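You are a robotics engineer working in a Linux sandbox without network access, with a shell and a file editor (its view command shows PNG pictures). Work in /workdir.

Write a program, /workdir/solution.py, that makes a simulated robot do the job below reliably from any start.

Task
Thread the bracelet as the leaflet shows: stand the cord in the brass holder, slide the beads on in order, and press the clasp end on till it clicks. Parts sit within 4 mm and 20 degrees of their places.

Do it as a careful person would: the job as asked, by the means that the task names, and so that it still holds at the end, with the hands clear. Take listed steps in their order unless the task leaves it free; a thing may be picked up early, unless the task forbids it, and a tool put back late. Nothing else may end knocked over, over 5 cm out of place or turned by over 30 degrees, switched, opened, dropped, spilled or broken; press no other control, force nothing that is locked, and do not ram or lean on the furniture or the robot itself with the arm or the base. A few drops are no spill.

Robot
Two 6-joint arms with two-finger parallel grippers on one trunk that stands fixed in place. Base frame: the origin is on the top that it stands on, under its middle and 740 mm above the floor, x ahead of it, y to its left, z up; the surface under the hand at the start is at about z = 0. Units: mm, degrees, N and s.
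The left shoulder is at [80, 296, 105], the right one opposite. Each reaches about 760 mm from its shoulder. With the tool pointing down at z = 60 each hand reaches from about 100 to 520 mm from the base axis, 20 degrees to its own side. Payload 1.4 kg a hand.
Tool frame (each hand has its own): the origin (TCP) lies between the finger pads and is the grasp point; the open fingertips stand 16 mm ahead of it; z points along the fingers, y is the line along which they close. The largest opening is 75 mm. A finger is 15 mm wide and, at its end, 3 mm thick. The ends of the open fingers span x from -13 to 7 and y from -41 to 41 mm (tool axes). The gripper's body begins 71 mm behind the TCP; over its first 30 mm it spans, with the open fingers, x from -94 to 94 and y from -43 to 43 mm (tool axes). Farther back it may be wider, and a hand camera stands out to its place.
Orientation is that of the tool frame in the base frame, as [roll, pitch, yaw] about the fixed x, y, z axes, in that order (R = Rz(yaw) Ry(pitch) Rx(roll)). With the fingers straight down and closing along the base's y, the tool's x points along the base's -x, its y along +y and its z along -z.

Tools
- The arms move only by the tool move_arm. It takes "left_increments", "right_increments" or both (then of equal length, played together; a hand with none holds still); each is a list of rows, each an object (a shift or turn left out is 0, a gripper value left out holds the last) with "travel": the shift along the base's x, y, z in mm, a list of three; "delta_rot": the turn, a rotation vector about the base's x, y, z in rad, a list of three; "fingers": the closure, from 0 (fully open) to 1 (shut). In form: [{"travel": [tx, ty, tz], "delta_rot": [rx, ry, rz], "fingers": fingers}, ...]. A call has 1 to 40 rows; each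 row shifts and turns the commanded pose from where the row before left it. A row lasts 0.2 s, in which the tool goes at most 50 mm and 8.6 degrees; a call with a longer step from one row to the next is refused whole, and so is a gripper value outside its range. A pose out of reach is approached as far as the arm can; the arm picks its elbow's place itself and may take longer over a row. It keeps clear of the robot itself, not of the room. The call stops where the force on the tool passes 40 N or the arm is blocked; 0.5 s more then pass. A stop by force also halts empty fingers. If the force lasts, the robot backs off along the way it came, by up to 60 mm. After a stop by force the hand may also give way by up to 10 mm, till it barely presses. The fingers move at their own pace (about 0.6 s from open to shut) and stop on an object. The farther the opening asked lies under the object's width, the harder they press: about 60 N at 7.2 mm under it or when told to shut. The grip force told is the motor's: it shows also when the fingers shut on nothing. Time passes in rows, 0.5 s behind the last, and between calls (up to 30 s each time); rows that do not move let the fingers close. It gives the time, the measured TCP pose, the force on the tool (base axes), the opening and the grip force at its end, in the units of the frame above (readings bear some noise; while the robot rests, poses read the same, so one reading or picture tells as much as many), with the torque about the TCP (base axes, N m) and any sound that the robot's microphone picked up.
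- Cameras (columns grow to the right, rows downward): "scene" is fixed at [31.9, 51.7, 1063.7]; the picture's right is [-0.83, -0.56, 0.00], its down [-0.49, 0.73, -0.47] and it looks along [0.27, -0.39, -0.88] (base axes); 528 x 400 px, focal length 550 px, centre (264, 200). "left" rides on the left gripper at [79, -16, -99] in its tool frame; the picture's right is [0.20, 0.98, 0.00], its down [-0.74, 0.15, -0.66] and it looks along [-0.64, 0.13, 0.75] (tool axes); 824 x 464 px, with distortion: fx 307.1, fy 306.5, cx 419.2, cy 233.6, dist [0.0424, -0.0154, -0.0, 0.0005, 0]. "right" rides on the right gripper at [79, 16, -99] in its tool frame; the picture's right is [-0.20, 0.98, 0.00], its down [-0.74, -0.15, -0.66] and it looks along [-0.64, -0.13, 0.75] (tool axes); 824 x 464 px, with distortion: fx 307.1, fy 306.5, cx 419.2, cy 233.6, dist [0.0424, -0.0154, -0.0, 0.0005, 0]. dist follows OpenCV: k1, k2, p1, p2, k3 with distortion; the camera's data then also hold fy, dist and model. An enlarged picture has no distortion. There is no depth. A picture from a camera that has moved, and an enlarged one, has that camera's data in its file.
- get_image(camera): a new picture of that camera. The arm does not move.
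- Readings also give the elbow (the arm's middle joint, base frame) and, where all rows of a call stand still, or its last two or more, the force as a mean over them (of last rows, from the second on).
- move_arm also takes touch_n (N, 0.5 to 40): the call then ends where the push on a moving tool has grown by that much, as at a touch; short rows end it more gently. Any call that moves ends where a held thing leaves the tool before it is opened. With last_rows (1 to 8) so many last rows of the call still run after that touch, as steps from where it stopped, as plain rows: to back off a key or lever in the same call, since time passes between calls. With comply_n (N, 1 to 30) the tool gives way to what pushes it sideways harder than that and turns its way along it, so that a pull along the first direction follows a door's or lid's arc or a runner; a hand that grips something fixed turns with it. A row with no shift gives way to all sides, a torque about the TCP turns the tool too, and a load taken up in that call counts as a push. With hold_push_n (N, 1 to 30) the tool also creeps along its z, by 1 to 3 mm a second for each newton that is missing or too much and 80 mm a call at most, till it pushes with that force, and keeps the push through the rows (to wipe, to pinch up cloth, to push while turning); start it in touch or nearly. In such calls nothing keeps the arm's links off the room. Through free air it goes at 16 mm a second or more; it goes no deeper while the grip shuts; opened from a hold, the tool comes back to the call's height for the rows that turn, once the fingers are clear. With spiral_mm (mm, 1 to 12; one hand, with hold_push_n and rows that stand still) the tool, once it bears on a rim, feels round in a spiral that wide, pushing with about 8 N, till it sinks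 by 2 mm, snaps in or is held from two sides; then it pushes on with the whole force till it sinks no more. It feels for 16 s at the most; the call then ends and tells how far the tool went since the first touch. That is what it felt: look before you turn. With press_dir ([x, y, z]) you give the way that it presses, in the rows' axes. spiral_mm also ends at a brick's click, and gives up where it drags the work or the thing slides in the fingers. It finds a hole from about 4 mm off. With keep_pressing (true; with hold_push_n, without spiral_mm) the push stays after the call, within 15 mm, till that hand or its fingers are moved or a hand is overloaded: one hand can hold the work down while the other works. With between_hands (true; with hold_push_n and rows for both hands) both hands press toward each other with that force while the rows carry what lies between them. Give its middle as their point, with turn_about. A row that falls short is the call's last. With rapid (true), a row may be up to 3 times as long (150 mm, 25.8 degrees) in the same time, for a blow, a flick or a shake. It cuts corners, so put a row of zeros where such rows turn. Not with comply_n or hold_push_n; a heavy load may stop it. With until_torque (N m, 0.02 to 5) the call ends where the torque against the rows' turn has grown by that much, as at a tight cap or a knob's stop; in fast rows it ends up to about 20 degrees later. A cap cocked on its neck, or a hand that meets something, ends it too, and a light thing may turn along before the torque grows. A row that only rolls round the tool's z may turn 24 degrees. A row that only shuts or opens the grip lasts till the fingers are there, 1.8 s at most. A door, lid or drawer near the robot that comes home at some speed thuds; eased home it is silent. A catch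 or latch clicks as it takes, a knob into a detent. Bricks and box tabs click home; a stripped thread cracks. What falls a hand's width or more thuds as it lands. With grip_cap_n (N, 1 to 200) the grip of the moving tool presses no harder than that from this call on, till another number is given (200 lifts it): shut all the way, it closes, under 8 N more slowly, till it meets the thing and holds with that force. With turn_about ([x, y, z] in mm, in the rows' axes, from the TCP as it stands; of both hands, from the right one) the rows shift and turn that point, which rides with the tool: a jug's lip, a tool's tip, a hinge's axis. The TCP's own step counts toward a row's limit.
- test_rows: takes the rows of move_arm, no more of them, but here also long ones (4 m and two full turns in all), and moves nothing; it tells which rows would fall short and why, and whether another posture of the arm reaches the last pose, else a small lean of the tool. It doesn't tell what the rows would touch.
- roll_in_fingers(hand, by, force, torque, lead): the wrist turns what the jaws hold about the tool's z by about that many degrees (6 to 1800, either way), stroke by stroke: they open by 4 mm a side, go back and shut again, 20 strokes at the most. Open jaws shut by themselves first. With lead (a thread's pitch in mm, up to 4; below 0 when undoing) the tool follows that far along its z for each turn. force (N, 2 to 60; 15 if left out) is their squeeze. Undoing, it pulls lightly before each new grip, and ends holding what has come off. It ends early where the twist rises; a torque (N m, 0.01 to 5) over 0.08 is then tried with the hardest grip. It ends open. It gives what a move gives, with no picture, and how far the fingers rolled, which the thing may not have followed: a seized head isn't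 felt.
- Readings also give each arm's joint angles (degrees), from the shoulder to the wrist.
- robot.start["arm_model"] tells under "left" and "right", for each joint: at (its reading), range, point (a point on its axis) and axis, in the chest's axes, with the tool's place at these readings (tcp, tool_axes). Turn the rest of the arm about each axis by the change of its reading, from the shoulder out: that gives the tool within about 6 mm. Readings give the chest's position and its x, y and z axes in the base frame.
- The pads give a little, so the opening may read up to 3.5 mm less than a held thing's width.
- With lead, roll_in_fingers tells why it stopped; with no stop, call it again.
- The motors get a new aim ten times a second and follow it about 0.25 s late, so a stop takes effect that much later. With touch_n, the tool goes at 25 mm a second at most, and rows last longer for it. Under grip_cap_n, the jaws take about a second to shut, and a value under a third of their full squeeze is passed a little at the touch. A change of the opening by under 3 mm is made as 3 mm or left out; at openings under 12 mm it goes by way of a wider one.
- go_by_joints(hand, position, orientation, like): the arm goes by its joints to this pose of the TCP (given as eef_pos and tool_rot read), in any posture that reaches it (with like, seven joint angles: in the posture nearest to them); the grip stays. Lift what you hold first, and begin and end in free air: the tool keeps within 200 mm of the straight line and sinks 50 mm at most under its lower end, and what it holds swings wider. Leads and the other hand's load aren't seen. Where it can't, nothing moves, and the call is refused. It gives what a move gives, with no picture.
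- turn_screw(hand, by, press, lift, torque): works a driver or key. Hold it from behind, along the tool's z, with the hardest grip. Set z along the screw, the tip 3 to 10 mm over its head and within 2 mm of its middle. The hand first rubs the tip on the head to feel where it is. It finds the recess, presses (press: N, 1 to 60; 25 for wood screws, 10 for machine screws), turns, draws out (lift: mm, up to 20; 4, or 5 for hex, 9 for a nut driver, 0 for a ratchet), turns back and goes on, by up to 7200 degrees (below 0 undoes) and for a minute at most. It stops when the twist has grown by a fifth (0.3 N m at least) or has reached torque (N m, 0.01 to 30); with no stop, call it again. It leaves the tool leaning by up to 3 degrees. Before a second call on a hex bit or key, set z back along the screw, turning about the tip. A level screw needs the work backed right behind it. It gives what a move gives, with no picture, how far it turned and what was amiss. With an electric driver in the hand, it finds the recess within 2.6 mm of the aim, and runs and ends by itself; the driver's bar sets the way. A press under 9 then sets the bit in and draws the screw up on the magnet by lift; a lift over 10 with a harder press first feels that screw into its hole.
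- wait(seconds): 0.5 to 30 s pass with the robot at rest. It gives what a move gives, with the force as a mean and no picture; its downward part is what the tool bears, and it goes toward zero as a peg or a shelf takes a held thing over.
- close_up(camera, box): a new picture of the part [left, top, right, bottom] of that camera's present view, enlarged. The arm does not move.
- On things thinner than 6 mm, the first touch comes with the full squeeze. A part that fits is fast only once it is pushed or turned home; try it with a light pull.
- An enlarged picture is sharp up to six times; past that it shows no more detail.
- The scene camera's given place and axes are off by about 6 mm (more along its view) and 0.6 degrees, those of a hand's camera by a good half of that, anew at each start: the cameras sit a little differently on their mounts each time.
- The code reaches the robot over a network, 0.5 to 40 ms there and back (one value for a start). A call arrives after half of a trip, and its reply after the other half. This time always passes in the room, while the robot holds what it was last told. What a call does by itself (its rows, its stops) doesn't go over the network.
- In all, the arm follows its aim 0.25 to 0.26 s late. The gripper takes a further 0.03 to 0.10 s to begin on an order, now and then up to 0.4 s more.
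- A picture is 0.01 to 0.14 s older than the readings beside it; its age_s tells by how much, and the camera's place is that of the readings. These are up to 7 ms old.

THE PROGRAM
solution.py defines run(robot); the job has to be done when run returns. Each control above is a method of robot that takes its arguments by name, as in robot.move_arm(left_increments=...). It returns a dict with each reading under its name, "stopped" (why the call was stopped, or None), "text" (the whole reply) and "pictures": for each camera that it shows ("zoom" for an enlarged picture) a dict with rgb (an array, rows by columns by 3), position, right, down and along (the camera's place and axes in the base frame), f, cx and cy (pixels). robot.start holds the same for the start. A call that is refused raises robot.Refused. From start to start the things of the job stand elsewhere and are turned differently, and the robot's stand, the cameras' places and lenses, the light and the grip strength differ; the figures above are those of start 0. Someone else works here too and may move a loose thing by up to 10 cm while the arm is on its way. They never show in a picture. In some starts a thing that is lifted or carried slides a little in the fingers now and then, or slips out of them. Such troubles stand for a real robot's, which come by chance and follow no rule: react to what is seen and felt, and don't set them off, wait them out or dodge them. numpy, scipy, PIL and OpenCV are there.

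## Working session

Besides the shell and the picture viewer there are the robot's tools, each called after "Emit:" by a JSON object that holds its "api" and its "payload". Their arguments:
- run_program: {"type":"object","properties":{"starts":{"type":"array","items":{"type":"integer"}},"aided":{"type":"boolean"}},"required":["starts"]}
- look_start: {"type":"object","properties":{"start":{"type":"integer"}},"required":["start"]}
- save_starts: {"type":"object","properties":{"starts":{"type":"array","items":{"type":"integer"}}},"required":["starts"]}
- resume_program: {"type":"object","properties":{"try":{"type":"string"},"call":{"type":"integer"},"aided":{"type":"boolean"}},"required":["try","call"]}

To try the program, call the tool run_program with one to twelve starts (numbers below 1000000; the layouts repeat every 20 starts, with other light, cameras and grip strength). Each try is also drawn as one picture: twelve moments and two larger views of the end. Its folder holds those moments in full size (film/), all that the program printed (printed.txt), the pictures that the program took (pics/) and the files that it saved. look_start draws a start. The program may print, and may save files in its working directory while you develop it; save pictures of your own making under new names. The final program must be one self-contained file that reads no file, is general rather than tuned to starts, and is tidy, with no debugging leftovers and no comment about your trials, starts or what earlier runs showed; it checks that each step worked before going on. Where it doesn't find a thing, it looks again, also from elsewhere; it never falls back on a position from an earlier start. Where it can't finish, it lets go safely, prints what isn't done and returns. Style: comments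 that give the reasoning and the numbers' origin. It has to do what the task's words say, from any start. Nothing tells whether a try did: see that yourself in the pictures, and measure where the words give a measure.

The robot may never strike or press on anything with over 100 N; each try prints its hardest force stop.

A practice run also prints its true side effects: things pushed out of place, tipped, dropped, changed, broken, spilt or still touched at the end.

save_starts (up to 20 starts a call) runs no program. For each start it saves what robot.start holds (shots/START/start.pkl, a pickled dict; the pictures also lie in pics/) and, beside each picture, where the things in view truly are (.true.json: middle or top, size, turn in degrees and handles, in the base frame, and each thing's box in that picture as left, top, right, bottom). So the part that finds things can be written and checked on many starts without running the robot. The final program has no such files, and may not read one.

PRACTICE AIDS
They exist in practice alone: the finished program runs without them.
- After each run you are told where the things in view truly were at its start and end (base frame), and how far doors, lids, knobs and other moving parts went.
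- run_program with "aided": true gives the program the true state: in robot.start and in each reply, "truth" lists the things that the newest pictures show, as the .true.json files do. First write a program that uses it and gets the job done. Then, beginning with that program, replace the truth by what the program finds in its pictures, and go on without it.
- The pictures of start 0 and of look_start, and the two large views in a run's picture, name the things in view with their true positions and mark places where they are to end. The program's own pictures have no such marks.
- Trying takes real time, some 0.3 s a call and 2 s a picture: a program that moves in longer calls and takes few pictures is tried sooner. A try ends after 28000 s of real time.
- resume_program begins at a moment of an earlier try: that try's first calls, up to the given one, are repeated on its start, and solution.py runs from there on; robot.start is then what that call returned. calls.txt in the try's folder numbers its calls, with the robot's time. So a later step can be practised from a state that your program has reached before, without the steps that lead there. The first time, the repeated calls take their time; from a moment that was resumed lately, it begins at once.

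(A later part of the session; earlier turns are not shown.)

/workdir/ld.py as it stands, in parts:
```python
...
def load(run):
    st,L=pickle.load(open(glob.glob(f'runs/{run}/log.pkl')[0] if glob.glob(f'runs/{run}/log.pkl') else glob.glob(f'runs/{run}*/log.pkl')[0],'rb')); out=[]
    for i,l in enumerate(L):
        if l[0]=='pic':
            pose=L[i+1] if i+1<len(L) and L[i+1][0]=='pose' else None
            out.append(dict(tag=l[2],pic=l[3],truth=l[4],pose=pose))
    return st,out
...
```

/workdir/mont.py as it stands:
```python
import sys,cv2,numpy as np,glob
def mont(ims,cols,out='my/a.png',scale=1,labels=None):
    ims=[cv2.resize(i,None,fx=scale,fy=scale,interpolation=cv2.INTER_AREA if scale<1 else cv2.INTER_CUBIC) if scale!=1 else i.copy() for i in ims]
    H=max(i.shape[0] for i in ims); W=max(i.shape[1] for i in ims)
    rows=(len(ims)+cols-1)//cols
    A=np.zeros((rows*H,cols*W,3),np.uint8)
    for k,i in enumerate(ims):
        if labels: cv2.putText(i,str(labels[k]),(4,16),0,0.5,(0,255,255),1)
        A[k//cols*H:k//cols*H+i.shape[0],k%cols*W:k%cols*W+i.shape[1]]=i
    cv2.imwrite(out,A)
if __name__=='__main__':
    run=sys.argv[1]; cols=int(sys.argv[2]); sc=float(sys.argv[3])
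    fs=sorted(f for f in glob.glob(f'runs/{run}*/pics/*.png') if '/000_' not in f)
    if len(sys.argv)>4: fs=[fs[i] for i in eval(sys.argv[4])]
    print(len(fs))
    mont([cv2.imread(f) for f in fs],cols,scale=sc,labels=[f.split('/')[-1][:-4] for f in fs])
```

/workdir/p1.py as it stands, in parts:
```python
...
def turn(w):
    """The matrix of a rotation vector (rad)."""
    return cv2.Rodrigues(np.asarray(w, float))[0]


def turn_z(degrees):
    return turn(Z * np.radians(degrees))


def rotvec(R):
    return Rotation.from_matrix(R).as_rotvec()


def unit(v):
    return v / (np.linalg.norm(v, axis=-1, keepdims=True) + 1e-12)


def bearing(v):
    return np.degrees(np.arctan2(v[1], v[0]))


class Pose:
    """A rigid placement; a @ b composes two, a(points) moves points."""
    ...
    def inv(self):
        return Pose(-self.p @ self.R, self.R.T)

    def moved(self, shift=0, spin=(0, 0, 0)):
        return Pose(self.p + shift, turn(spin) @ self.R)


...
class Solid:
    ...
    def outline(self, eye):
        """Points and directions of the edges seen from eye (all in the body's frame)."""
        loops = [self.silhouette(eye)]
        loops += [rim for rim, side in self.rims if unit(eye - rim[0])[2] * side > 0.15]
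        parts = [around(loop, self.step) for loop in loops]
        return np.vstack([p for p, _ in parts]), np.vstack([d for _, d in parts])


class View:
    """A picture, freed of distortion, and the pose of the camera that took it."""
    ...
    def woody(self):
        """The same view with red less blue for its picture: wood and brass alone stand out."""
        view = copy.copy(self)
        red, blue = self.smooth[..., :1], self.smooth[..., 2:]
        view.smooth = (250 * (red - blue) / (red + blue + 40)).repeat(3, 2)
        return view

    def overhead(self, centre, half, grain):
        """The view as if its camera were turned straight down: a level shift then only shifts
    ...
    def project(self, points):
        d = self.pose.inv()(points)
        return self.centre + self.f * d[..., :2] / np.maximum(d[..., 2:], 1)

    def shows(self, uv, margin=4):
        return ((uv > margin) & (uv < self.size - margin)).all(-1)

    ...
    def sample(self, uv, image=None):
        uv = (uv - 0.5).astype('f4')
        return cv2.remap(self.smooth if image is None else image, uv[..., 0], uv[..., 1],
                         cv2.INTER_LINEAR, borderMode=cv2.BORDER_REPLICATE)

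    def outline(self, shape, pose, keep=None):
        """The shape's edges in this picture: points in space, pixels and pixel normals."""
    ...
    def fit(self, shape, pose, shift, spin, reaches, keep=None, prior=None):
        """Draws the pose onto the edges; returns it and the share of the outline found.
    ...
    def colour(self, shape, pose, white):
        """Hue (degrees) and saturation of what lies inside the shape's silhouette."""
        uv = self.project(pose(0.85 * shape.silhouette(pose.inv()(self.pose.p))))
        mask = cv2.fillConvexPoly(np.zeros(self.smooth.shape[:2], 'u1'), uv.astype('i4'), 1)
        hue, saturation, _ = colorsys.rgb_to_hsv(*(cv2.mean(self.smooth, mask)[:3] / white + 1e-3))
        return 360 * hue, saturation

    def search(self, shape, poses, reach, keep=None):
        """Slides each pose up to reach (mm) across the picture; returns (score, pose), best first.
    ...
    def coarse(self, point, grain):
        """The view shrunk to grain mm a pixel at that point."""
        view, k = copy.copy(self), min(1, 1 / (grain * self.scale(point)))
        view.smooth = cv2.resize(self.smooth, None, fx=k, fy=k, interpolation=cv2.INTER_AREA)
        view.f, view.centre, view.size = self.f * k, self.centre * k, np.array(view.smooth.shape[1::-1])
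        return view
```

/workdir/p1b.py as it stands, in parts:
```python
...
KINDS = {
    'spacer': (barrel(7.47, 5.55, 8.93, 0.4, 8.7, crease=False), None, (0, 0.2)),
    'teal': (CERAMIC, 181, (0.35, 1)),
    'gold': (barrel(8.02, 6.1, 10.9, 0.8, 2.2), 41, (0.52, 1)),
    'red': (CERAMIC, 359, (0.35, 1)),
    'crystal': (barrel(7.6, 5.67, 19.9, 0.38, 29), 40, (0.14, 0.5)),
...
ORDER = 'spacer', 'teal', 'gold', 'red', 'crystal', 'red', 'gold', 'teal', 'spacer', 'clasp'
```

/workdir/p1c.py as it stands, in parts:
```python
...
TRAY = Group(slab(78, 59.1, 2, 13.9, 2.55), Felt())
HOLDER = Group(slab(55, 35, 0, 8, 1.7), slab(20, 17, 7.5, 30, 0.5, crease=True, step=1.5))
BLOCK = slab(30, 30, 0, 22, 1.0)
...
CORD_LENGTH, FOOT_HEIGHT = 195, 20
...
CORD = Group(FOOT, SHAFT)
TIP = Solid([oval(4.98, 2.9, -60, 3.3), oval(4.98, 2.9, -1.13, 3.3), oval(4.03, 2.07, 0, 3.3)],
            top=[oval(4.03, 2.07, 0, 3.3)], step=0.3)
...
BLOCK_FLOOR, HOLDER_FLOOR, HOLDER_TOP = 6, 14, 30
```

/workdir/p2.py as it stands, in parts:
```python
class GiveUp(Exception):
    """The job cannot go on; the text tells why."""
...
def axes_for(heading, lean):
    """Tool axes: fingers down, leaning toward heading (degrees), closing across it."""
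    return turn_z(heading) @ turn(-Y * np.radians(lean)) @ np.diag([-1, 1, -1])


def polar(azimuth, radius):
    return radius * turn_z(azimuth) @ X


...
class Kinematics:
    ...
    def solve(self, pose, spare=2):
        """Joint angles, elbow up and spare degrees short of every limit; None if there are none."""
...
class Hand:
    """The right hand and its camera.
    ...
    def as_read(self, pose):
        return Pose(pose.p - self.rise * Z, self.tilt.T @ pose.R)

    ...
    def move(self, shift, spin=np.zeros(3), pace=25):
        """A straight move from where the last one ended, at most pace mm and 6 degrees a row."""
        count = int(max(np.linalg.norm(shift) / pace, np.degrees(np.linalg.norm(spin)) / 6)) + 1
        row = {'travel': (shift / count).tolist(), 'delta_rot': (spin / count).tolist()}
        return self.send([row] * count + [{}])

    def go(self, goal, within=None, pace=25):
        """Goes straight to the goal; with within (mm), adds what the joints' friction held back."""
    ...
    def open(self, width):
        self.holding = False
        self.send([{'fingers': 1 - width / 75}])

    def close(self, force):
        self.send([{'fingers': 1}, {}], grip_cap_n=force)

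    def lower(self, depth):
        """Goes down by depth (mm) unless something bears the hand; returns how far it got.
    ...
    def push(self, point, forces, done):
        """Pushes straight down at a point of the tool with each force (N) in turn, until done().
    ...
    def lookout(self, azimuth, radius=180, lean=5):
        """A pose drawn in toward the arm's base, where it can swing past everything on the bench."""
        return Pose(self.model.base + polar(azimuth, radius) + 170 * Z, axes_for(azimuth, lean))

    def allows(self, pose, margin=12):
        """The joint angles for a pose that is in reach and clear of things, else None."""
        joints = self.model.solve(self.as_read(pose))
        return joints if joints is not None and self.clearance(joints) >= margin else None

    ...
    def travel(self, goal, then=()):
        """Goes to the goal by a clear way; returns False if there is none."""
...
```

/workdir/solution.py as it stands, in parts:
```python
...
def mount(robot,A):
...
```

```bash
cd /workdir; cat > p3.py <<'E'


def flat_things(view, shape, swing):
    """Where on the bench a wooden shape may stand, turned up to swing degrees from crosswise.

    Returns (merit, pose); true finds have a merit of about 1.2 to 1.9."""
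    wood = view.woody()
    top, rough = wood.overhead(np.array([320, -200, 10]), 480, 3), []
    for x, y in itertools.product((190, 330, 470), range(-500, 201, 140)):
        poses = [Pose((x, y, 0), turn_z(yaw - 90)) for yaw in range(-swing, swing + 1, 7)]
        rough += top.search(shape, poses, 75)[:1]
    found = []
    for score, pose in distinct(rough, 40)[:4]:
        pose, share = wood.fit(shape, pose, 8, 5, (8, 6, 4, 3, 2, 2))
        found.append((score + share, Pose(pose.p * [1, 1, 0], turn_z(bearing(pose.R[:, 0])))))
    return [find for find in found if find[0] > 1.15]


def distinct(finds, apart):
    """The finds (merit, pose, ...), best first, less those that lie close to a better one."""
    kept = []
    for find in sorted(finds, key=lambda find: -find[0]):
        if all(np.linalg.norm(find[1].p - other[1].p) > apart for other in kept):
            kept.append(find)
    return kept


def locate(view, shape, guess, reach, swing=8):
    """The pose of a wooden shape within reach (mm) and swing (degrees) of the guess, or None."""
    wood = view.woody()
    poses = [Pose(guess.p, turn_z(yaw) @ guess.R) for yaw in range(-swing, swing + 1, 4)]
    for score, pose in wood.overhead(guess.p + 10 * Z, 110 + reach, 2).search(shape, poses, reach)[:1]:
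        pose, share = wood.match(shape, pose, 10, 5, 1)
        if score > 0.25 and share > 0.6 and pose.R[2, 2] > np.cos(np.radians(10)):
            return pose
    return None


def fingertip_error(views, hand_poses):
    """How far the camera sits from its given place (tool axes), told by the open fingertips.

    The dark fingers keep their place while the background changes, so the brightest of several
    pictures shows them against something light."""
    eye, rays = (hand_poses[0].inv() @ views[0].pose).p, []
    steps = np.arange(10, -10, -0.05)
    for side in (-1, 1):
        tip = np.array([7, side * 39.2, 16])
        patch = tip + steps[:, None, None] * unit(np.cross(Y, tip - eye)) + steps[None, :, None] * Y
        red = np.max([view.sample(view.project(pose(patch)))[..., 0] for view, pose in zip(views, hand_poses)], 0)
        dark, light = np.percentile(red, (4, 70))
        _, labels, stats, _ = cv2.connectedComponentsWithStats((red < 0.55 * dark + 0.45 * light).astype('u1'))
        finger = 1 + stats[1:, cv2.CC_STAT_AREA].argmax()
        row = stats[finger, cv2.CC_STAT_TOP]
        ray = patch[row, int(np.flatnonzero(labels[row + 20] == finger).mean())] - eye
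        rays.append(ray / np.hypot(ray[0], ray[2]))
    distance = 78.4 / (rays[1][1] - rays[0][1])
    return np.array([7, 0, 16]) - distance * (rays[0] + rays[1]) / 2 - eye


def bead_grip(bead, height, heading, lean):
    """The tool's pose for a bead: the fingertips' near corner just behind and below its middle."""
    R = axes_for(heading, lean)
    corner = bead.p - polar(heading, 3 + max(0, 28 - lean) / 14) - min(height / 2 - 1.5, 4.5) * Z
    lowest = min(0, (R @ [-11.7, 0, 0])[2])
    return Pose(corner - lowest * Z - R @ [7, 0, 16], R)


class Job:
    # The cord's tip is in reach only with the tool leaning 25 degrees or more; beads are taken so.
    LEAN = 28

    def __init__(self, robot):
        self.hand = Hand(robot)
        self.white = np.ones(3)
        self.holder = self.block = self.tip = None
        self.trays, self.beads = [], []
        self.stack = HOLDER_FLOOR + FOOT_HEIGHT  # where the next bead will come to rest
        self.tip_looks = 0

    # Finding things

    def survey(self):
        """Swings round close to the base; finds holder, trays and block, and checks the camera."""
        hand, views, tips, poses = self.hand, [], [], []
        hand.open(75)
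        first = hand.joints[0]
        for azimuth in [first] + [a for a in (0, 35, 70) if abs(a - first) > 15]:
            if hand.travel(hand.lookout(azimuth)):
                views.append(hand.look())
                tips.append(hand.look(hand.pose([7, 0, 16]), 65))
                poses.append(hand.pose)
        error = fingertip_error(tips, poses)
        if np.linalg.norm(error) < 12:
            hand.mount = hand.mount.moved(error)
        # Most of what is seen is the grey bench, which gives the camera's colour cast.
        pixels = np.vstack([view.smooth[::4, ::4].reshape(-1, 3) for view in views])
        pixels = pixels[(pixels.sum(1) > 250) & (pixels.max(1) < 250)]
        self.white = np.median(pixels / pixels.mean(1, keepdims=True), 0)
        for azimuth, radius, lean in ((None, 0, 0), (17, 200, 15), (52, 200, 15), (-15, 150, -5), (52, 150, -5)):
            if azimuth is not None and hand.travel(hand.lookout(azimuth, radius, lean)):
                views.append(hand.look())
            if self.read_layout(views):
                return
        raise GiveUp('holder, cord and both trays were not all found')

    def read_layout(self, views):
        def best(shape, swing, apart, not_near=()):
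            finds = distinct([find for view in views for find in flat_things(view, shape, swing)], apart)
            return [pose for _, pose in finds if all(np.linalg.norm(pose.p - other.p) > 75 for other in not_near)]

        self.trays = best(TRAY, 91, 100)[:2]
        holders = [self.holder] if self.tip else best(HOLDER, 21, 60, self.trays)[:1]
        # Seen from afar, the holder's brass and a tray's corner both look much like the block.
        blocks = [self.block] if self.tip else best(BLOCK, 49, 40, self.trays + holders)[:1]
        if holders:
            self.hand.bench = self.holder = holders[0]
        if blocks and not self.tip:
            self.block, self.hand.cord = blocks[0], blocks[0].p
        return len(self.trays) == 2 and holders and blocks

    def level_on(self, view, shape, guess, reach, swing=8):
        """Finds a flat thing again and levels the frame, and the view, on it; returns its pose or None."""
        seen = locate(view, shape, guess, reach, swing)
        if seen is None:
            return None
        if shape is not TRAY:
            seen = view.fit(shape, seen, 3, 2, (3, 2, 2))[0]
        seen = self.hand.level(seen)
        view.pose = self.hand.pose @ self.hand.mount
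        return seen

    def level_near(self, view, point):
        """Levels on the tray at that point, if there is one."""
        for i, tray in enumerate(self.trays):
            if np.linalg.norm(tray.p - point) < 130:
                self.trays[i] = self.level_on(view, TRAY, tray, 35) or tray
                if self.trays[i] is not tray:
                    return

    def has_colour(self, view, kind, pose):
        shape, wanted, (least, most) = KINDS[kind]
        hue, saturation = view.colour(shape, pose, self.white)
        return least <= saturation <= most and (wanted is None or abs((hue - wanted + 180) % 360 - 180) < 11)

    def beads_at(self, view, point, reach):
        """The beads standing within reach (mm) of a point, as (merit, pose, kind)."""
        top, finds = view.overhead(point * [1, 1, 0] + 10 * Z, reach + 25, 0.5), []
        for kind, (shape, _, _) in KINDS.items():
            poses = [Pose((*point[:2], 3 + shape.half[2]), turn_z(yaw)) for yaw in range(0, 180, 15)]
            for score, pose in top.search(shape, poses, reach)[:1]:
                if score > 0.5 and self.has_colour(view, kind, pose):
                    pose, share = view.match(shape, pose, 5, (1.5, 1.5, 10), 0.3)
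                    finds.append((score + share, pose, kind))
        return [find for find in distinct(finds, 12) if find[0] > 1.35]

    def scan(self, point):
        """Looks over the 170 mm round a point from above, and notes the beads there."""
        hand = self.hand
        azimuth, distance = bearing(point - hand.model.base), np.hypot(*(point - hand.model.base)[:2])
        hand.open(75)
        for radius in sorted((140, 180, 220, 260), key=lambda r: abs(r + 30 - distance)):
            # The camera is 90 mm behind the fingers and 250 over the beads; its view is free
            # of the fingers about 21 degrees off the tool's axis.
            lean = np.clip(np.degrees(np.arctan2(distance - radius + 90, 250)) - 21, -10, 15)
            if hand.travel(hand.lookout(azimuth, radius, lean)):
                break
        else:
            return
        view = hand.look(point, 170)
        self.level_near(view, point)
        tiles = [point + (x, y, 0) for x, y in itertools.product(range(-72, 73, 36), repeat=2)]
        finds = [find for tile in tiles if view.shows(view.project(tile)) for find in self.beads_at(view, tile, 21)]
        self.beads = distinct(finds + [(0, *bead[1:]) for bead in self.beads], 20)

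    def find(self, kind, last=None):
        """A loose bead of that kind: a known one, else looked for round its last place, then all over."""
        def places():
            if last is not None:
                yield last
            yield from [tray.p for tray in self.trays]
            if last is not None:
                yield from [last + polar(azimuth, 110) for azimuth in range(0, 360, 60)]
            self.survey()
            yield from [tray.p for tray in self.trays]
            yield from [self.holder((right, behind, 0)) for behind in (-70, 60, -200) for right in range(-280, 281, 140)]

        for place in itertools.chain([None], places()):
            if place is not None:
                self.scan(place * [1, 1, 0])
            for bead in self.beads:
                if bead[2] == kind:
                    self.beads.remove(bead)
                    return bead[1]
        raise GiveUp(f'no loose {kind} bead was found')

    def in_hand(self, view, shape, held, keep, reach):
        """Where the held thing now sits (tool frame): it may have slid since it was last seen."""
        pose = self.hand.pose @ held
        tight, share = view.match(shape, pose, 0.25, 0.7, 0.2, keep)
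        turned = [pose.moved(spin=self.hand.pose.R[:, 1] * np.radians(angle)) for angle in range(-30, 31, 10)]
        for _, guess in view.coarse(pose.p, 0.4).search(shape, turned, reach, keep)[:2]:
            loose, loose_share = view.match(shape, guess, 3, 6, 0.2, keep)
            if loose_share > share + 0.15:
                tight, share = loose, loose_share - 0.15
        return self.hand.pose.inv() @ tight

    # The cord

    def cord_grip(self):
        """The tool's pose on the cord in its block, as upright as the arm allows on the whole way."""
        hand = self.hand
        for lean, height in ((15, 136), (20, 130), (25, 124), (30, 118)):
            # Lower down, the gripper's body would meet the cord's top; higher up or leaning more,
            # the camera would lose sight of the foot.
            R = axes_for(bearing(self.block.R[:, 1]), lean)
            grip = Pose(self.block.p + height * Z - R @ [0, 0, 9], R)
            way = [grip.moved(50 * Z), self.holder @ self.block.inv() @ grip.moved(50 * Z)]
            if all(hand.model.solve(hand.as_read(pose)) is not None for pose in way):
                return grip
        raise GiveUp('the cord is out of reach')

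    def take_cord(self):
        """Grips the cord by its narrow sides; returns the pose of its foot in the tool's frame."""
        hand = self.hand
        for _ in range(5):
            grip = self.cord_grip()
            hand.open(45)
            if not hand.travel(grip.moved(10 * Z - 75 * self.block.R[:, 1])):
                raise GiveUp('there is no clear way to the cord')
            for back, reach in ((30, 60), (0, 15), (0, 8)):
                block = self.level_on(hand.look(self.block.p + 15 * Z, 60 + 2 * reach), BLOCK, self.block, reach, 16)
                if block is None:
                    break
                self.block, hand.cord = block, block.p
                hand.go(self.cord_grip().moved(-back * block.R[:, 1]), within=None if back else 0.7)
            else:
                hand.close(30)
                block = self.level_on(hand.look(block.p + 15 * Z, 70), BLOCK, block, 6) or block
                if 8 < hand.width < 11:
                    hand.holding, hand.cord = True, None
                    foot = block.p + BLOCK_FLOOR * Z
                    up = unit(hand.pose([0, 0, 9]) - foot)
                    across = unit(np.cross(up, -hand.pose.R[:, 1]))
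                    return hand.pose.inv() @ Pose(foot, np.array([np.cross(across, up), across, up]).T)
                hand.open(45)
            hand.move(-60 * self.block.R[:, 1])
            self.survey()
        raise GiveUp('the cord could not be gripped')

    def stand_cord(self):
        hand = self.hand
        held = self.take_cord()

        def above_socket(gap):
            return self.holder.moved((HOLDER_TOP + gap) * Z) @ held.inv()

        def below_fingers(points):
            return held.inv()(hand.pose.inv()(points))[:, 2] < 45

        hand.move(48 * Z, pace=10)
        hand.go(above_socket(24), pace=15)
        # Depth is the least sure of what the camera tells, so misses are met fore and aft.
        for bias in (0, -1.5, 1.5, -3, 3, 0):
            for reach in (50, 8, 6, 6, 6):
                view = hand.look(self.holder.p + 35 * Z, 60 + reach)
                self.holder = self.level_on(view, HOLDER, self.holder, reach) or self.holder
                held = self.in_hand(view, CORD, held, below_fingers, 12)
                goal = above_socket(4).moved(bias * self.holder.R[:, 1])
                if np.linalg.norm(goal.p - hand.pose.p) < 0.7:
                    break
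                hand.go(goal, within=0.4, pace=10)
            sunk, lag = hand.lower(4 + HOLDER_TOP - HOLDER_FLOOR)
            if sunk > 15:
                break
            hand.move((sunk + lag + 12) * Z)
        else:
            raise GiveUp('the cord would not go into the holder')
        hand.move(max(0, lag - 2) * Z)
        self.press(np.array([0, 0, 9]))
        hand.open(40)
        hand.bench, hand.cord = self.holder, self.holder.p
        hand.move(-80 * self.holder.R[:, 1])
        self.learn_tip()

    def press(self, point):
        """Presses what is held straight down, ever harder, until it snaps home."""
        hand = self.hand
        hand.close(60)
        hand.heard = ''
        return hand.push(point, np.arange(3, 40, 2.5), lambda: re.search('snap|click', hand.heard))

    def learn_tip(self):
        """From behind the cord's tip, in the posture for threading, levels on the holder."""
        hand = self.hand
        self.tip = self.holder.moved((HOLDER_FLOOR + CORD_LENGTH) * Z)
        R = axes_for(bearing(self.holder.R[:, 1]), self.LEAN)
        if not hand.travel(Pose(self.tip.p - 75 * self.holder.R[:, 1] + 10 * Z, R)):
            raise GiveUp('the tip of the cord is out of reach')
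        holder = self.level_on(hand.look(self.holder.p + 15 * Z, 110), HOLDER, self.holder, 30)
        if holder is None:
            raise GiveUp('the holder is not seen from above')
        self.holder, self.tip = holder, holder.moved((HOLDER_FLOOR + CORD_LENGTH) * Z)
        self.high_frame, self.station = (hand.tilt, hand.rise), hand.pose
        if not self.see_tip(hand.look(self.tip.p - 8 * Z, 50), 12, 25):
            raise GiveUp('the cord does not stand in the holder')

    def see_tip(self, view, reach, length):
        """Measures the cord's tip by its top length (mm); returns whether it was seen."""
        def keep(points):
            return points[:, 2] > self.tip.p[2] - length

        for score, pose in view.coarse(self.tip.p, 0.4).search(TIP, [self.tip], reach, keep):
            pose, share = view.match(TIP, pose, 4, 1, 0.2, keep)
            if score + share > 1.1:
                # Across the picture each look is exact; along the ray it is averaged with earlier ones.
                self.tip_looks = min(self.tip_looks + 1, 5)
                ray = unit(pose.p - view.pose.p)
                place = pose.p - ray * ((pose.p - self.tip.p) @ ray) * (1 - 1 / self.tip_looks)
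                self.tip = Pose(place, self.tip.R)
                return True
        return False

    # The beads

    def grips(self, bead, kind):
        """Ways to take a bead, as (heading, lean): first that for threading, then makeshift ones."""
        azimuth = bearing(bead.p - self.hand.model.base)
        yaw = bearing(bead.R[:, 0])
        headings = sorted((azimuth + (yaw + quarter - azimuth + 180) % 360 - 180 for quarter in (0, 90, 180, 270)),
                          key=lambda heading: abs(heading - azimuth))
        lengthwise = [heading for heading in headings if round((heading - yaw) / 90) % 2]
        return ([(heading, self.LEAN) for heading in lengthwise]
                + [(heading, lean) for lean in (15, 3, -10) for heading in lengthwise]
                + [(heading, lean) for lean in (15, 3, -10) for heading in headings if heading not in lengthwise])

    def approach(self, grip):
        """Goes to 50 mm over a grip, if the grip itself, with 3 mm to spare, is in reach too."""
        inward = unit((self.hand.model.base - grip.p) * [1, 1, 0])
        return self.hand.travel(grip.moved(50 * Z), [grip.moved(3 * (inward - Z))])

    def pick(self, kind):
        """Takes up a bead of that kind; returns its pose in the tool's frame."""
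        hand, shape = self.hand, KINDS[kind][0]
        height, bead = 2 * shape.half[2], self.find(kind)
        for _ in range(8):
            for heading, lean in self.grips(bead, kind):
                if self.approach(bead_grip(bead, height, heading, lean)):
                    break
            else:
                raise GiveUp(f'the {kind} bead is out of reach')
            size = shape.half[round((heading - bearing(bead.R[:, 0])) / 90 + 1) % 2] * 2
            hand.open(size + 11)
            self.level_near(hand.look(), bead.p)
            for above, reach in ((14, 25), (0, 8), (0, 5)):
                seen = [find[1] for find in self.beads_at(hand.look(bead.p, 20 + 2 * reach), bead.p, reach)
                        if find[2] == kind]
                swing = (bearing(seen[0].R[:, 0]) - bearing(bead.R[:, 0]) + 90) % 180 - 90 if seen else 0
                if not seen or abs(swing) > 15:
                    break
                bead, heading = Pose(seen[0].p, turn_z(bearing(bead.R[:, 0]) + swing)), heading + swing
                grip = bead_grip(bead, height, heading, lean)
                if np.linalg.norm(grip.p - hand.pose.p) > 1.2:
                    hand.go(grip.moved(above * Z), within=None if above else 0.7, pace=12)
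            else:
                hand.close(18)
                hand.holding = -3 < hand.width - size < 1
                if hand.holding:
                    held = hand.pose.inv() @ bead
                    hand.move(55 * Z, pace=15)
                    return self.squared(held)
                hand.open(size + 11)
            hand.move(max(0, 65 - hand.pose.p[2]) * Z)
            bead = seen[0] if seen else self.find(kind, bead.p)
        raise GiveUp(f'the {kind} bead could not be gripped')

    @staticmethod
    def squared(held):
        """The pads centre a bead and turn it square to themselves; its long axis is named to the right."""
        axis = np.argmax(abs(held.R[1]))
        R = turn(np.cross(held.R[:, axis], Y * np.sign(held.R[1, axis]))) @ held.R
        return Pose(held.p * [1, 0, 1], R @ turn_z(180) if R[1, 0] > 0.7 else R)

    def fit_for_threading(self, held):
        """Whether the tool could bring the bead, held so, over the cord's tip."""
        up = held.R[:, 2]
        return held.R[1, 0] < -0.9 and 24 < np.degrees(np.arctan2(-up[0], -up[2])) < 45

    def free_places(self):
        """Bare places on the bench, nearest first, at an easy distance from the arm's base."""
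        def room(place, thing, half):
            return np.linalg.norm(np.maximum(abs(thing.inv()(place)[:2]) - half, 0))

        things = [(tray, (78, 59)) for tray in self.trays] + [(self.holder, (55, 35)), (self.block, (30, 30))]
        things += [(bead[1], (10, 10)) for bead in self.beads]
        places = [self.holder((right, behind, 0)) for right in range(-220, 221, 20) for behind in range(-200, 61, 20)]
        places = [place for place in places if min(room(place, *thing) for thing in things) > 36
                  and 235 < np.linalg.norm(place - self.hand.model.base) < 400]
        return sorted(places, key=lambda place: np.linalg.norm(place - self.hand.pose.p))

    def set_down(self, kind, held):
        """Stands the held bead on the bench, where it can then be taken in the grip for threading."""
        hand, half = self.hand, KINDS[kind][0].half
        for place in self.free_places():
            azimuth = bearing(place - hand.model.base)
            for heading in (azimuth, azimuth - 35, azimuth + 35):
                bead = Pose(place + half[2] * Z, turn_z(heading - 90))
                if hand.allows(bead_grip(bead, 2 * half[2], heading, self.LEAN), 25) is None:
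                    continue
                for pose in (bead, bead @ Pose(R=turn_z(180))):
                    if self.approach(pose @ held.inv()):
                        self.level_near(hand.look(), place)
                        hand.go(pose.moved(14 * Z) @ held.inv(), pace=12)
                        _, lag = hand.lower(30)
                        hand.move(max(0, lag - 3) * Z)
                        bead = hand.pose @ held
                        hand.open(hand.width + 12)
                        hand.move(55 * Z)
                        self.beads.insert(0, (2, bead, kind))
                        return
        raise GiveUp(f'there is no room to set the {kind} bead down')

    def onto_cord(self, kind, held):
        """Brings the held bead over the tip and down onto it; returns its pose in the tool's frame."""
        hand, shape = self.hand, KINDS[kind][0]
        hand.tilt, hand.rise = self.high_frame
        ahead = self.tip.R[:, 1]

        def above_tip(gap):
            return self.tip.moved((gap + shape.half[2]) * Z) @ held.inv()

        def past_finger(points):
            return hand.pose.inv()(points)[:, 1] < shape.half[0] - 1.5

        if not hand.travel(above_tip(18).moved(-45 * ahead)):
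            raise GiveUp('there is no clear way to the tip of the cord')
        # Depth is the least sure of what the camera tells, so misses are met fore and aft.
        for bias in (0, -1.5, 1.5, -3, 3, 0):
            gap = 16
            hand.go(above_tip(gap))
            for _ in range(5):
                view = hand.look(self.tip.p + (gap / 2 + shape.half[2] - 7) * Z, gap + 2 * shape.half[2] + 20)
                held = self.in_hand(view, shape, held, past_finger, 6)
                if not self.fit_for_threading(held):
                    return held, False
                if not self.see_tip(view, 10, 14):
                    raise GiveUp('the tip of the cord is not where it was')
                goal = above_tip(7).moved(bias * ahead)
                off = goal(held.p) - hand.pose(held.p)
                if np.hypot(*off[:2]) < 0.55 and abs(off[2]) < 2:
                    break
                gap = 7
                hand.go(goal, within=0.35, pace=10)
            gap = hand.pose(held.p)[2] - shape.half[2] - self.tip.p[2]
            sunk, lag = hand.lower(gap + 8)
            if sunk > gap + 4.5:
                hand.move(max(0, lag - 2) * Z)
                return held, True
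            hand.move((sunk + lag + 6) * Z)
        raise GiveUp(f'the {kind} bead would not go onto the cord')

    def let_go(self):
        hand = self.hand
        hand.open(hand.width + 14)
        hand.move(-50 * self.tip.R[:, 1])
        hand.go(self.station)

    def rests_on_stack(self, kind):
        shape = KINDS[kind][0]
        place = self.holder.moved((self.stack + shape.half[2]) * Z)
        view = self.hand.look(place.p, 60)
        poses = [place.moved(spin=Z * np.radians(twist)) for twist in (-15, 0, 15)]
        score, pose = view.coarse(place.p, 0.5).search(shape, poses, 4)[0]
        return score > 0.45 and self.has_colour(view, kind, pose)

    def thread(self, kind):
        hand = self.hand
        for _ in range(6):
            try:
                held, on = self.pick(kind), False
                if self.fit_for_threading(held):
                    held, on = self.onto_cord(kind, held)
                if not on:
                    self.set_down(kind, held)
                    continue
                if kind == 'clasp':
                    snapped = self.press(held.p)
                    self.let_go()
                    if not snapped:
                        raise GiveUp('the clasp end did not click')
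                    return
                hand.lower(25)
                self.let_go()
                self.rests_on_stack(kind)
                self.stack += 2 * KINDS[kind][0].half[2]
                return
            except Slipped:
                raise GiveUp('slipped')
        raise GiveUp(f'the {kind} bead could not be threaded')


def run(robot):
    job = Job(robot)
    steps = [('stand the cord in the holder', job.stand_cord)]
    steps += [(f'put on the {kind}', lambda kind=kind: job.thread(kind)) for kind in ORDER]
    try:
        job.survey()
        for tray in job.trays:
            job.scan(tray.p)
        while steps:
            steps[0][1]()
            steps.pop(0)
        print('The bracelet is threaded and its clasp end has clicked.')
    except GiveUp as reason:
        print(f'Stopped, as {reason}. Not done:', '; '.join(name for name, _ in steps))
E
cat > dev.py <<'E'


# ---------------- development wrapper (not part of the final program)
import pickle, traceback, functools, os, time
np.set_printoptions(precision=1, suppress=True, linewidth=200)
TR = open('trace.txt', 'w'); DEPTH = [0]; PICS = []; TRUTH = {}; NOTES = []; STATS = []
def T(*a): print('  ' * DEPTH[0] + ' '.join(str(x) for x in a), file=TR, flush=True)
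def fmt(x):
    if isinstance(x, Pose): return f'<{x.p} y{bearing(x.R[:,0]):.0f} t{np.degrees(np.arccos(np.clip(abs(x.R[2,2]),0,1))):.1f}>'
    if isinstance(x, (tuple, list)): return '(' + ','.join(fmt(y) for y in x[:12]) + ')'
    if isinstance(x, (float, np.floating)): return f'{x:.2f}'
    if isinstance(x, (np.ndarray, str, int, bool)) or x is None: return str(x)
    if isinstance(x, View): return f'v{getattr(x, "n", "")}'
    return SHN.get(id(x), '_')
SHN = {id(v[0]): k for k, v in KINDS.items()}; SHN.update({id(globals()[k]): k for k in ('TRAY', 'HOLDER', 'BLOCK', 'CORD', 'TIP')})
def traced(cls, name, pre=False):
    f = getattr(cls, name) if cls else globals()[name]
    @functools.wraps(f)
    def g(*a, **k):
        s = name + fmt(a[1:] if cls else a)
        if pre: T(s)
        DEPTH[0] += 1
        try: r = f(*a, **k)
        finally: DEPTH[0] -= 1
        if not pre or r is not None: T('=' if pre else s + ' =', fmt(r))
        return r
    setattr(cls, name, g) if cls else globals().__setitem__(name, g)
for n in ('survey', 'scan', 'find', 'take_cord', 'stand_cord', 'press', 'learn_tip', 'pick', 'set_down', 'onto_cord', 'let_go', 'thread') + tuple(n for n in ('stand_up', 'recover') if hasattr(Job, n)): traced(Job, n, True)
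for n in ('level_on', 'in_hand', 'see_tip', 'rests_on_stack'): traced(Job, n)
for n in ('go', 'lower', 'travel'): traced(Hand, n)
traced(None, 'fingertip_error')
_look = Hand.look
def look(self, *a):
    v = _look(self, *a); v.n = len(PICS); v.marks = []
    PICS.append(dict(jpg=cv2.imencode('.jpg', v.rgb[:, :, ::-1], [1, 97])[1], f=v.f, centre=v.centre, pose=(v.pose.p, v.pose.R), hand=(self.pose.p, self.pose.R), marks=v.marks, width=self.width))
    return v
Hand.look = look
_match = View.match
def match(self, shape, pose, shift, spin, grain, keep=None, prior=None):
    p, s = _match(self, shape, pose, shift, spin, grain, keep, prior)
    if hasattr(self, 'marks'): self.marks.append((SHN.get(id(shape)), s, p.p, p.R, self.outline(shape, p, keep)[1].astype('f2')))
    if shape in (TIP, CORD) or keep is not None: T('~', SHN.get(id(shape)), f'{s:.2f}', fmt(p), 'd', p.p - pose.p)
    return p, s
View.match = match
_level = Hand.level
def level(self, seen):
    r = _level(self, seen); T('~frame', np.degrees(rotvec(self.tilt)), f'{self.rise:.1f}'); return r
Hand.level = level
class Spy:
    def __init__(s, robot): s.r = robot; s.start = robot.start; s.n = 0; s.t = 0; s.see(robot.start)
    def see(s, r):
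        for t in r.get('truth') or []:
            if not any(k in t['name'] for k in ('ceramic', 'gold barrel', 'ribbed', 'crystal', 'clasp', 'tray', 'bracelet cord', 'copper')): continue
            key = (t['name'], tuple(t['centre']), t['yaw'], t['tilt'])
            if key not in TRUTH: TRUTH[key] = 1; T('#', t['name'], t['centre'], t['yaw'], t['tilt'])
    def __getattr__(s, name):
        def call(**k):
            r = getattr(s.r, name)(**k); s.n += 1; s.t = r.get('t', s.t)
            if name == 'move_arm':
                rows = k['right_increments']; d = sum((np.array(x.get('travel', [0, 0, 0.])) for x in rows))
                T(f'.{s.n} t{r["t"]} n{len(rows)}', d, '->', r['right_eef_pos'], 'F', r.get('right_mean force', r['right_contact_force']), 'w', r['right_width'], r.get('heard') or '', r['stopped'] or '')
                if r['stopped']: NOTES.append(f'{s.n}:' + r['stopped'][:70])
            elif name == 'test_rows':
                if 'every' not in r['text']: T('?', r['text'][22:110])
            else: s.see(r)
            return r
        return call
_run = run
def run(robot):
    spy = Spy(robot); t0 = time.process_time()
    try: _run(spy)
    except Exception: print(traceback.format_exc()[-700:])
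    pickle.dump(PICS, open('pics.pkl', 'wb'))
    print(f'calls {spy.n} pics {len(PICS)} t {spy.t:.0f} cpu {time.process_time() - t0:.0f}', NOTES[:4])
E
cat > mk.sh <<'E'
#!/bin/sh
cd /workdir
if [ "$1" = final ]; then cat p1.py p1b.py p1c.py p2.py p3.py > solution.py; else cat p1.py p1b.py p1c.py p2.py p3.py dev.py > solution.py; fi
python -m py_compile solution.py && python -m pyflakes solution.py 2>/dev/null | grep -v "imported but"
E
chmod +x mk.sh; ./mk.sh; cat > show.py <<'E'
import sys,pickle,cv2,numpy as np,glob
from mont import mont
d=sorted(glob.glob(f'runs/{sys.argv[1]}'))[0]; P=pickle.load(open(d+'/pics.pkl','rb')); idx=list(eval(sys.argv[2])); ims=[]
sc=float(sys.argv[4]) if len(sys.argv)>4 else .55
for i in idx:
    p=P[i]; im=cv2.imdecode(p['jpg'],1)
    for k,(n,s,_,_,uv) in enumerate(p['marks']):
        col=[(0,255,0),(255,0,255),(255,255,0),(0,0,255),(0,255,255)][k%5]
        for q in uv[::2].astype(float): cv2.circle(im,tuple(int(x) for x in (q-.5)*16),16,col,-1,cv2.LINE_AA,4)
        if k<8: cv2.putText(im,f'{n} {s:.2f}',(4,60+24*k),0,.8,col,2)
    ims.append(im)
mont(ims,int(sys.argv[3]) if len(sys.argv)>3 else 4,scale=sc,labels=idx)
E
```

```text
(no output)
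```

Emit:
{"api": "run_program", "payload": {"starts": [3], "aided": true}}

```text
start 3: the program ran to its end; ended at 210 s after 224 calls; force stops 0; side effects: none; picture: runs/013_start3/film.png
truly, at the start (base frame, mm): silver ribbed spacer middle [271.0, -5.0, 9.0], turned -90.0 degrees; teal ceramic bead middle [266.0, -435.0, 11.0], turned -120.0 degrees; gold barrel bead middle [226.0, 2.0, 10.0], turned -119.0 degrees; red ceramic bead middle [310.0, -450.0, 11.0], turned -91.0 degrees; crystal barrel middle [212.0, -85.0, 14.0], turned -86.0 degrees; red ceramic bead middle [295.0, -352.0, 11.0], turned -112.0 degrees; gold barrel bead middle [257.0, -92.0, 10.0], turned -98.0 degrees; teal ceramic bead middle [324.0, -408.0, 11.0], turned -128.0 degrees; silver ribbed spacer middle [219.0, -41.0, 9.0], turned -82.0 degrees; brown bracelet cord middle [378.0, -75.0, 104.0], turned -85.0 degrees; silver clasp end middle [338.0, -367.0, 12.0], turned -109.0 degrees; oak spacer tube middle [425.0, 175.0, 60.0], turned -90.0 degrees; spring comb middle [367.0, 175.0, 60.0], turned -90.0 degrees; plain loom side middle [432.0, 380.0, 6.0], turned -90.0 degrees; bolted loom side middle [317.0, 380.0, 61.0], turned -90.0 degrees; oak parts rack middle [367.0, 175.0, 18.0], turned -90.0 degrees
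truly, at the end (base frame, mm): silver ribbed spacer middle [271.0, -5.0, 9.0], turned -90.0 degrees; teal ceramic bead middle [266.0, -435.0, 11.0], turned -120.0 degrees; gold barrel bead middle [226.0, 2.0, 10.0], turned -119.0 degrees; red ceramic bead middle [310.0, -450.0, 11.0], turned -91.0 degrees; crystal barrel middle [212.0, -85.0, 14.0], turned -86.0 degrees; red ceramic bead middle [295.0, -352.0, 11.0], turned -112.0 degrees; gold barrel bead middle [257.0, -92.0, 10.0], turned -98.0 degrees; teal ceramic bead middle [324.0, -408.0, 11.0], turned -128.0 degrees; silver ribbed spacer middle [219.0, -41.0, 9.0], turned -82.0 degrees; brown bracelet cord middle [433.0, -202.0, 24.0], turned -93.0 degrees; silver clasp end middle [338.0, -367.0, 12.0], turned -109.0 degrees; oak spacer tube middle [425.0, 175.0, 60.0], turned -90.0 degrees; spring comb middle [367.0, 175.0, 60.0], turned -90.0 degrees; plain loom side middle [432.0, 380.0, 6.0], turned -90.0 degrees; beech cord block middle [377.0, -74.0, 11.0], turned -85.0 degrees; bolted loom side middle [317.0, 380.0, 61.0], turned -90.0 degrees
Stopped, as the tip of the cord is out of reach. Not done: stand the cord in the holder; put on the spacer; put on the teal; put on the gold; put on the red; put on the crystal; put on the red; put on the gold; put on the teal; put on the spacer; put on the clasp
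calls 224 pics 26 t 210 cpu 14 ['222:stopped in row 3 (right hand): the arm was blocked; the commanded pose']
```

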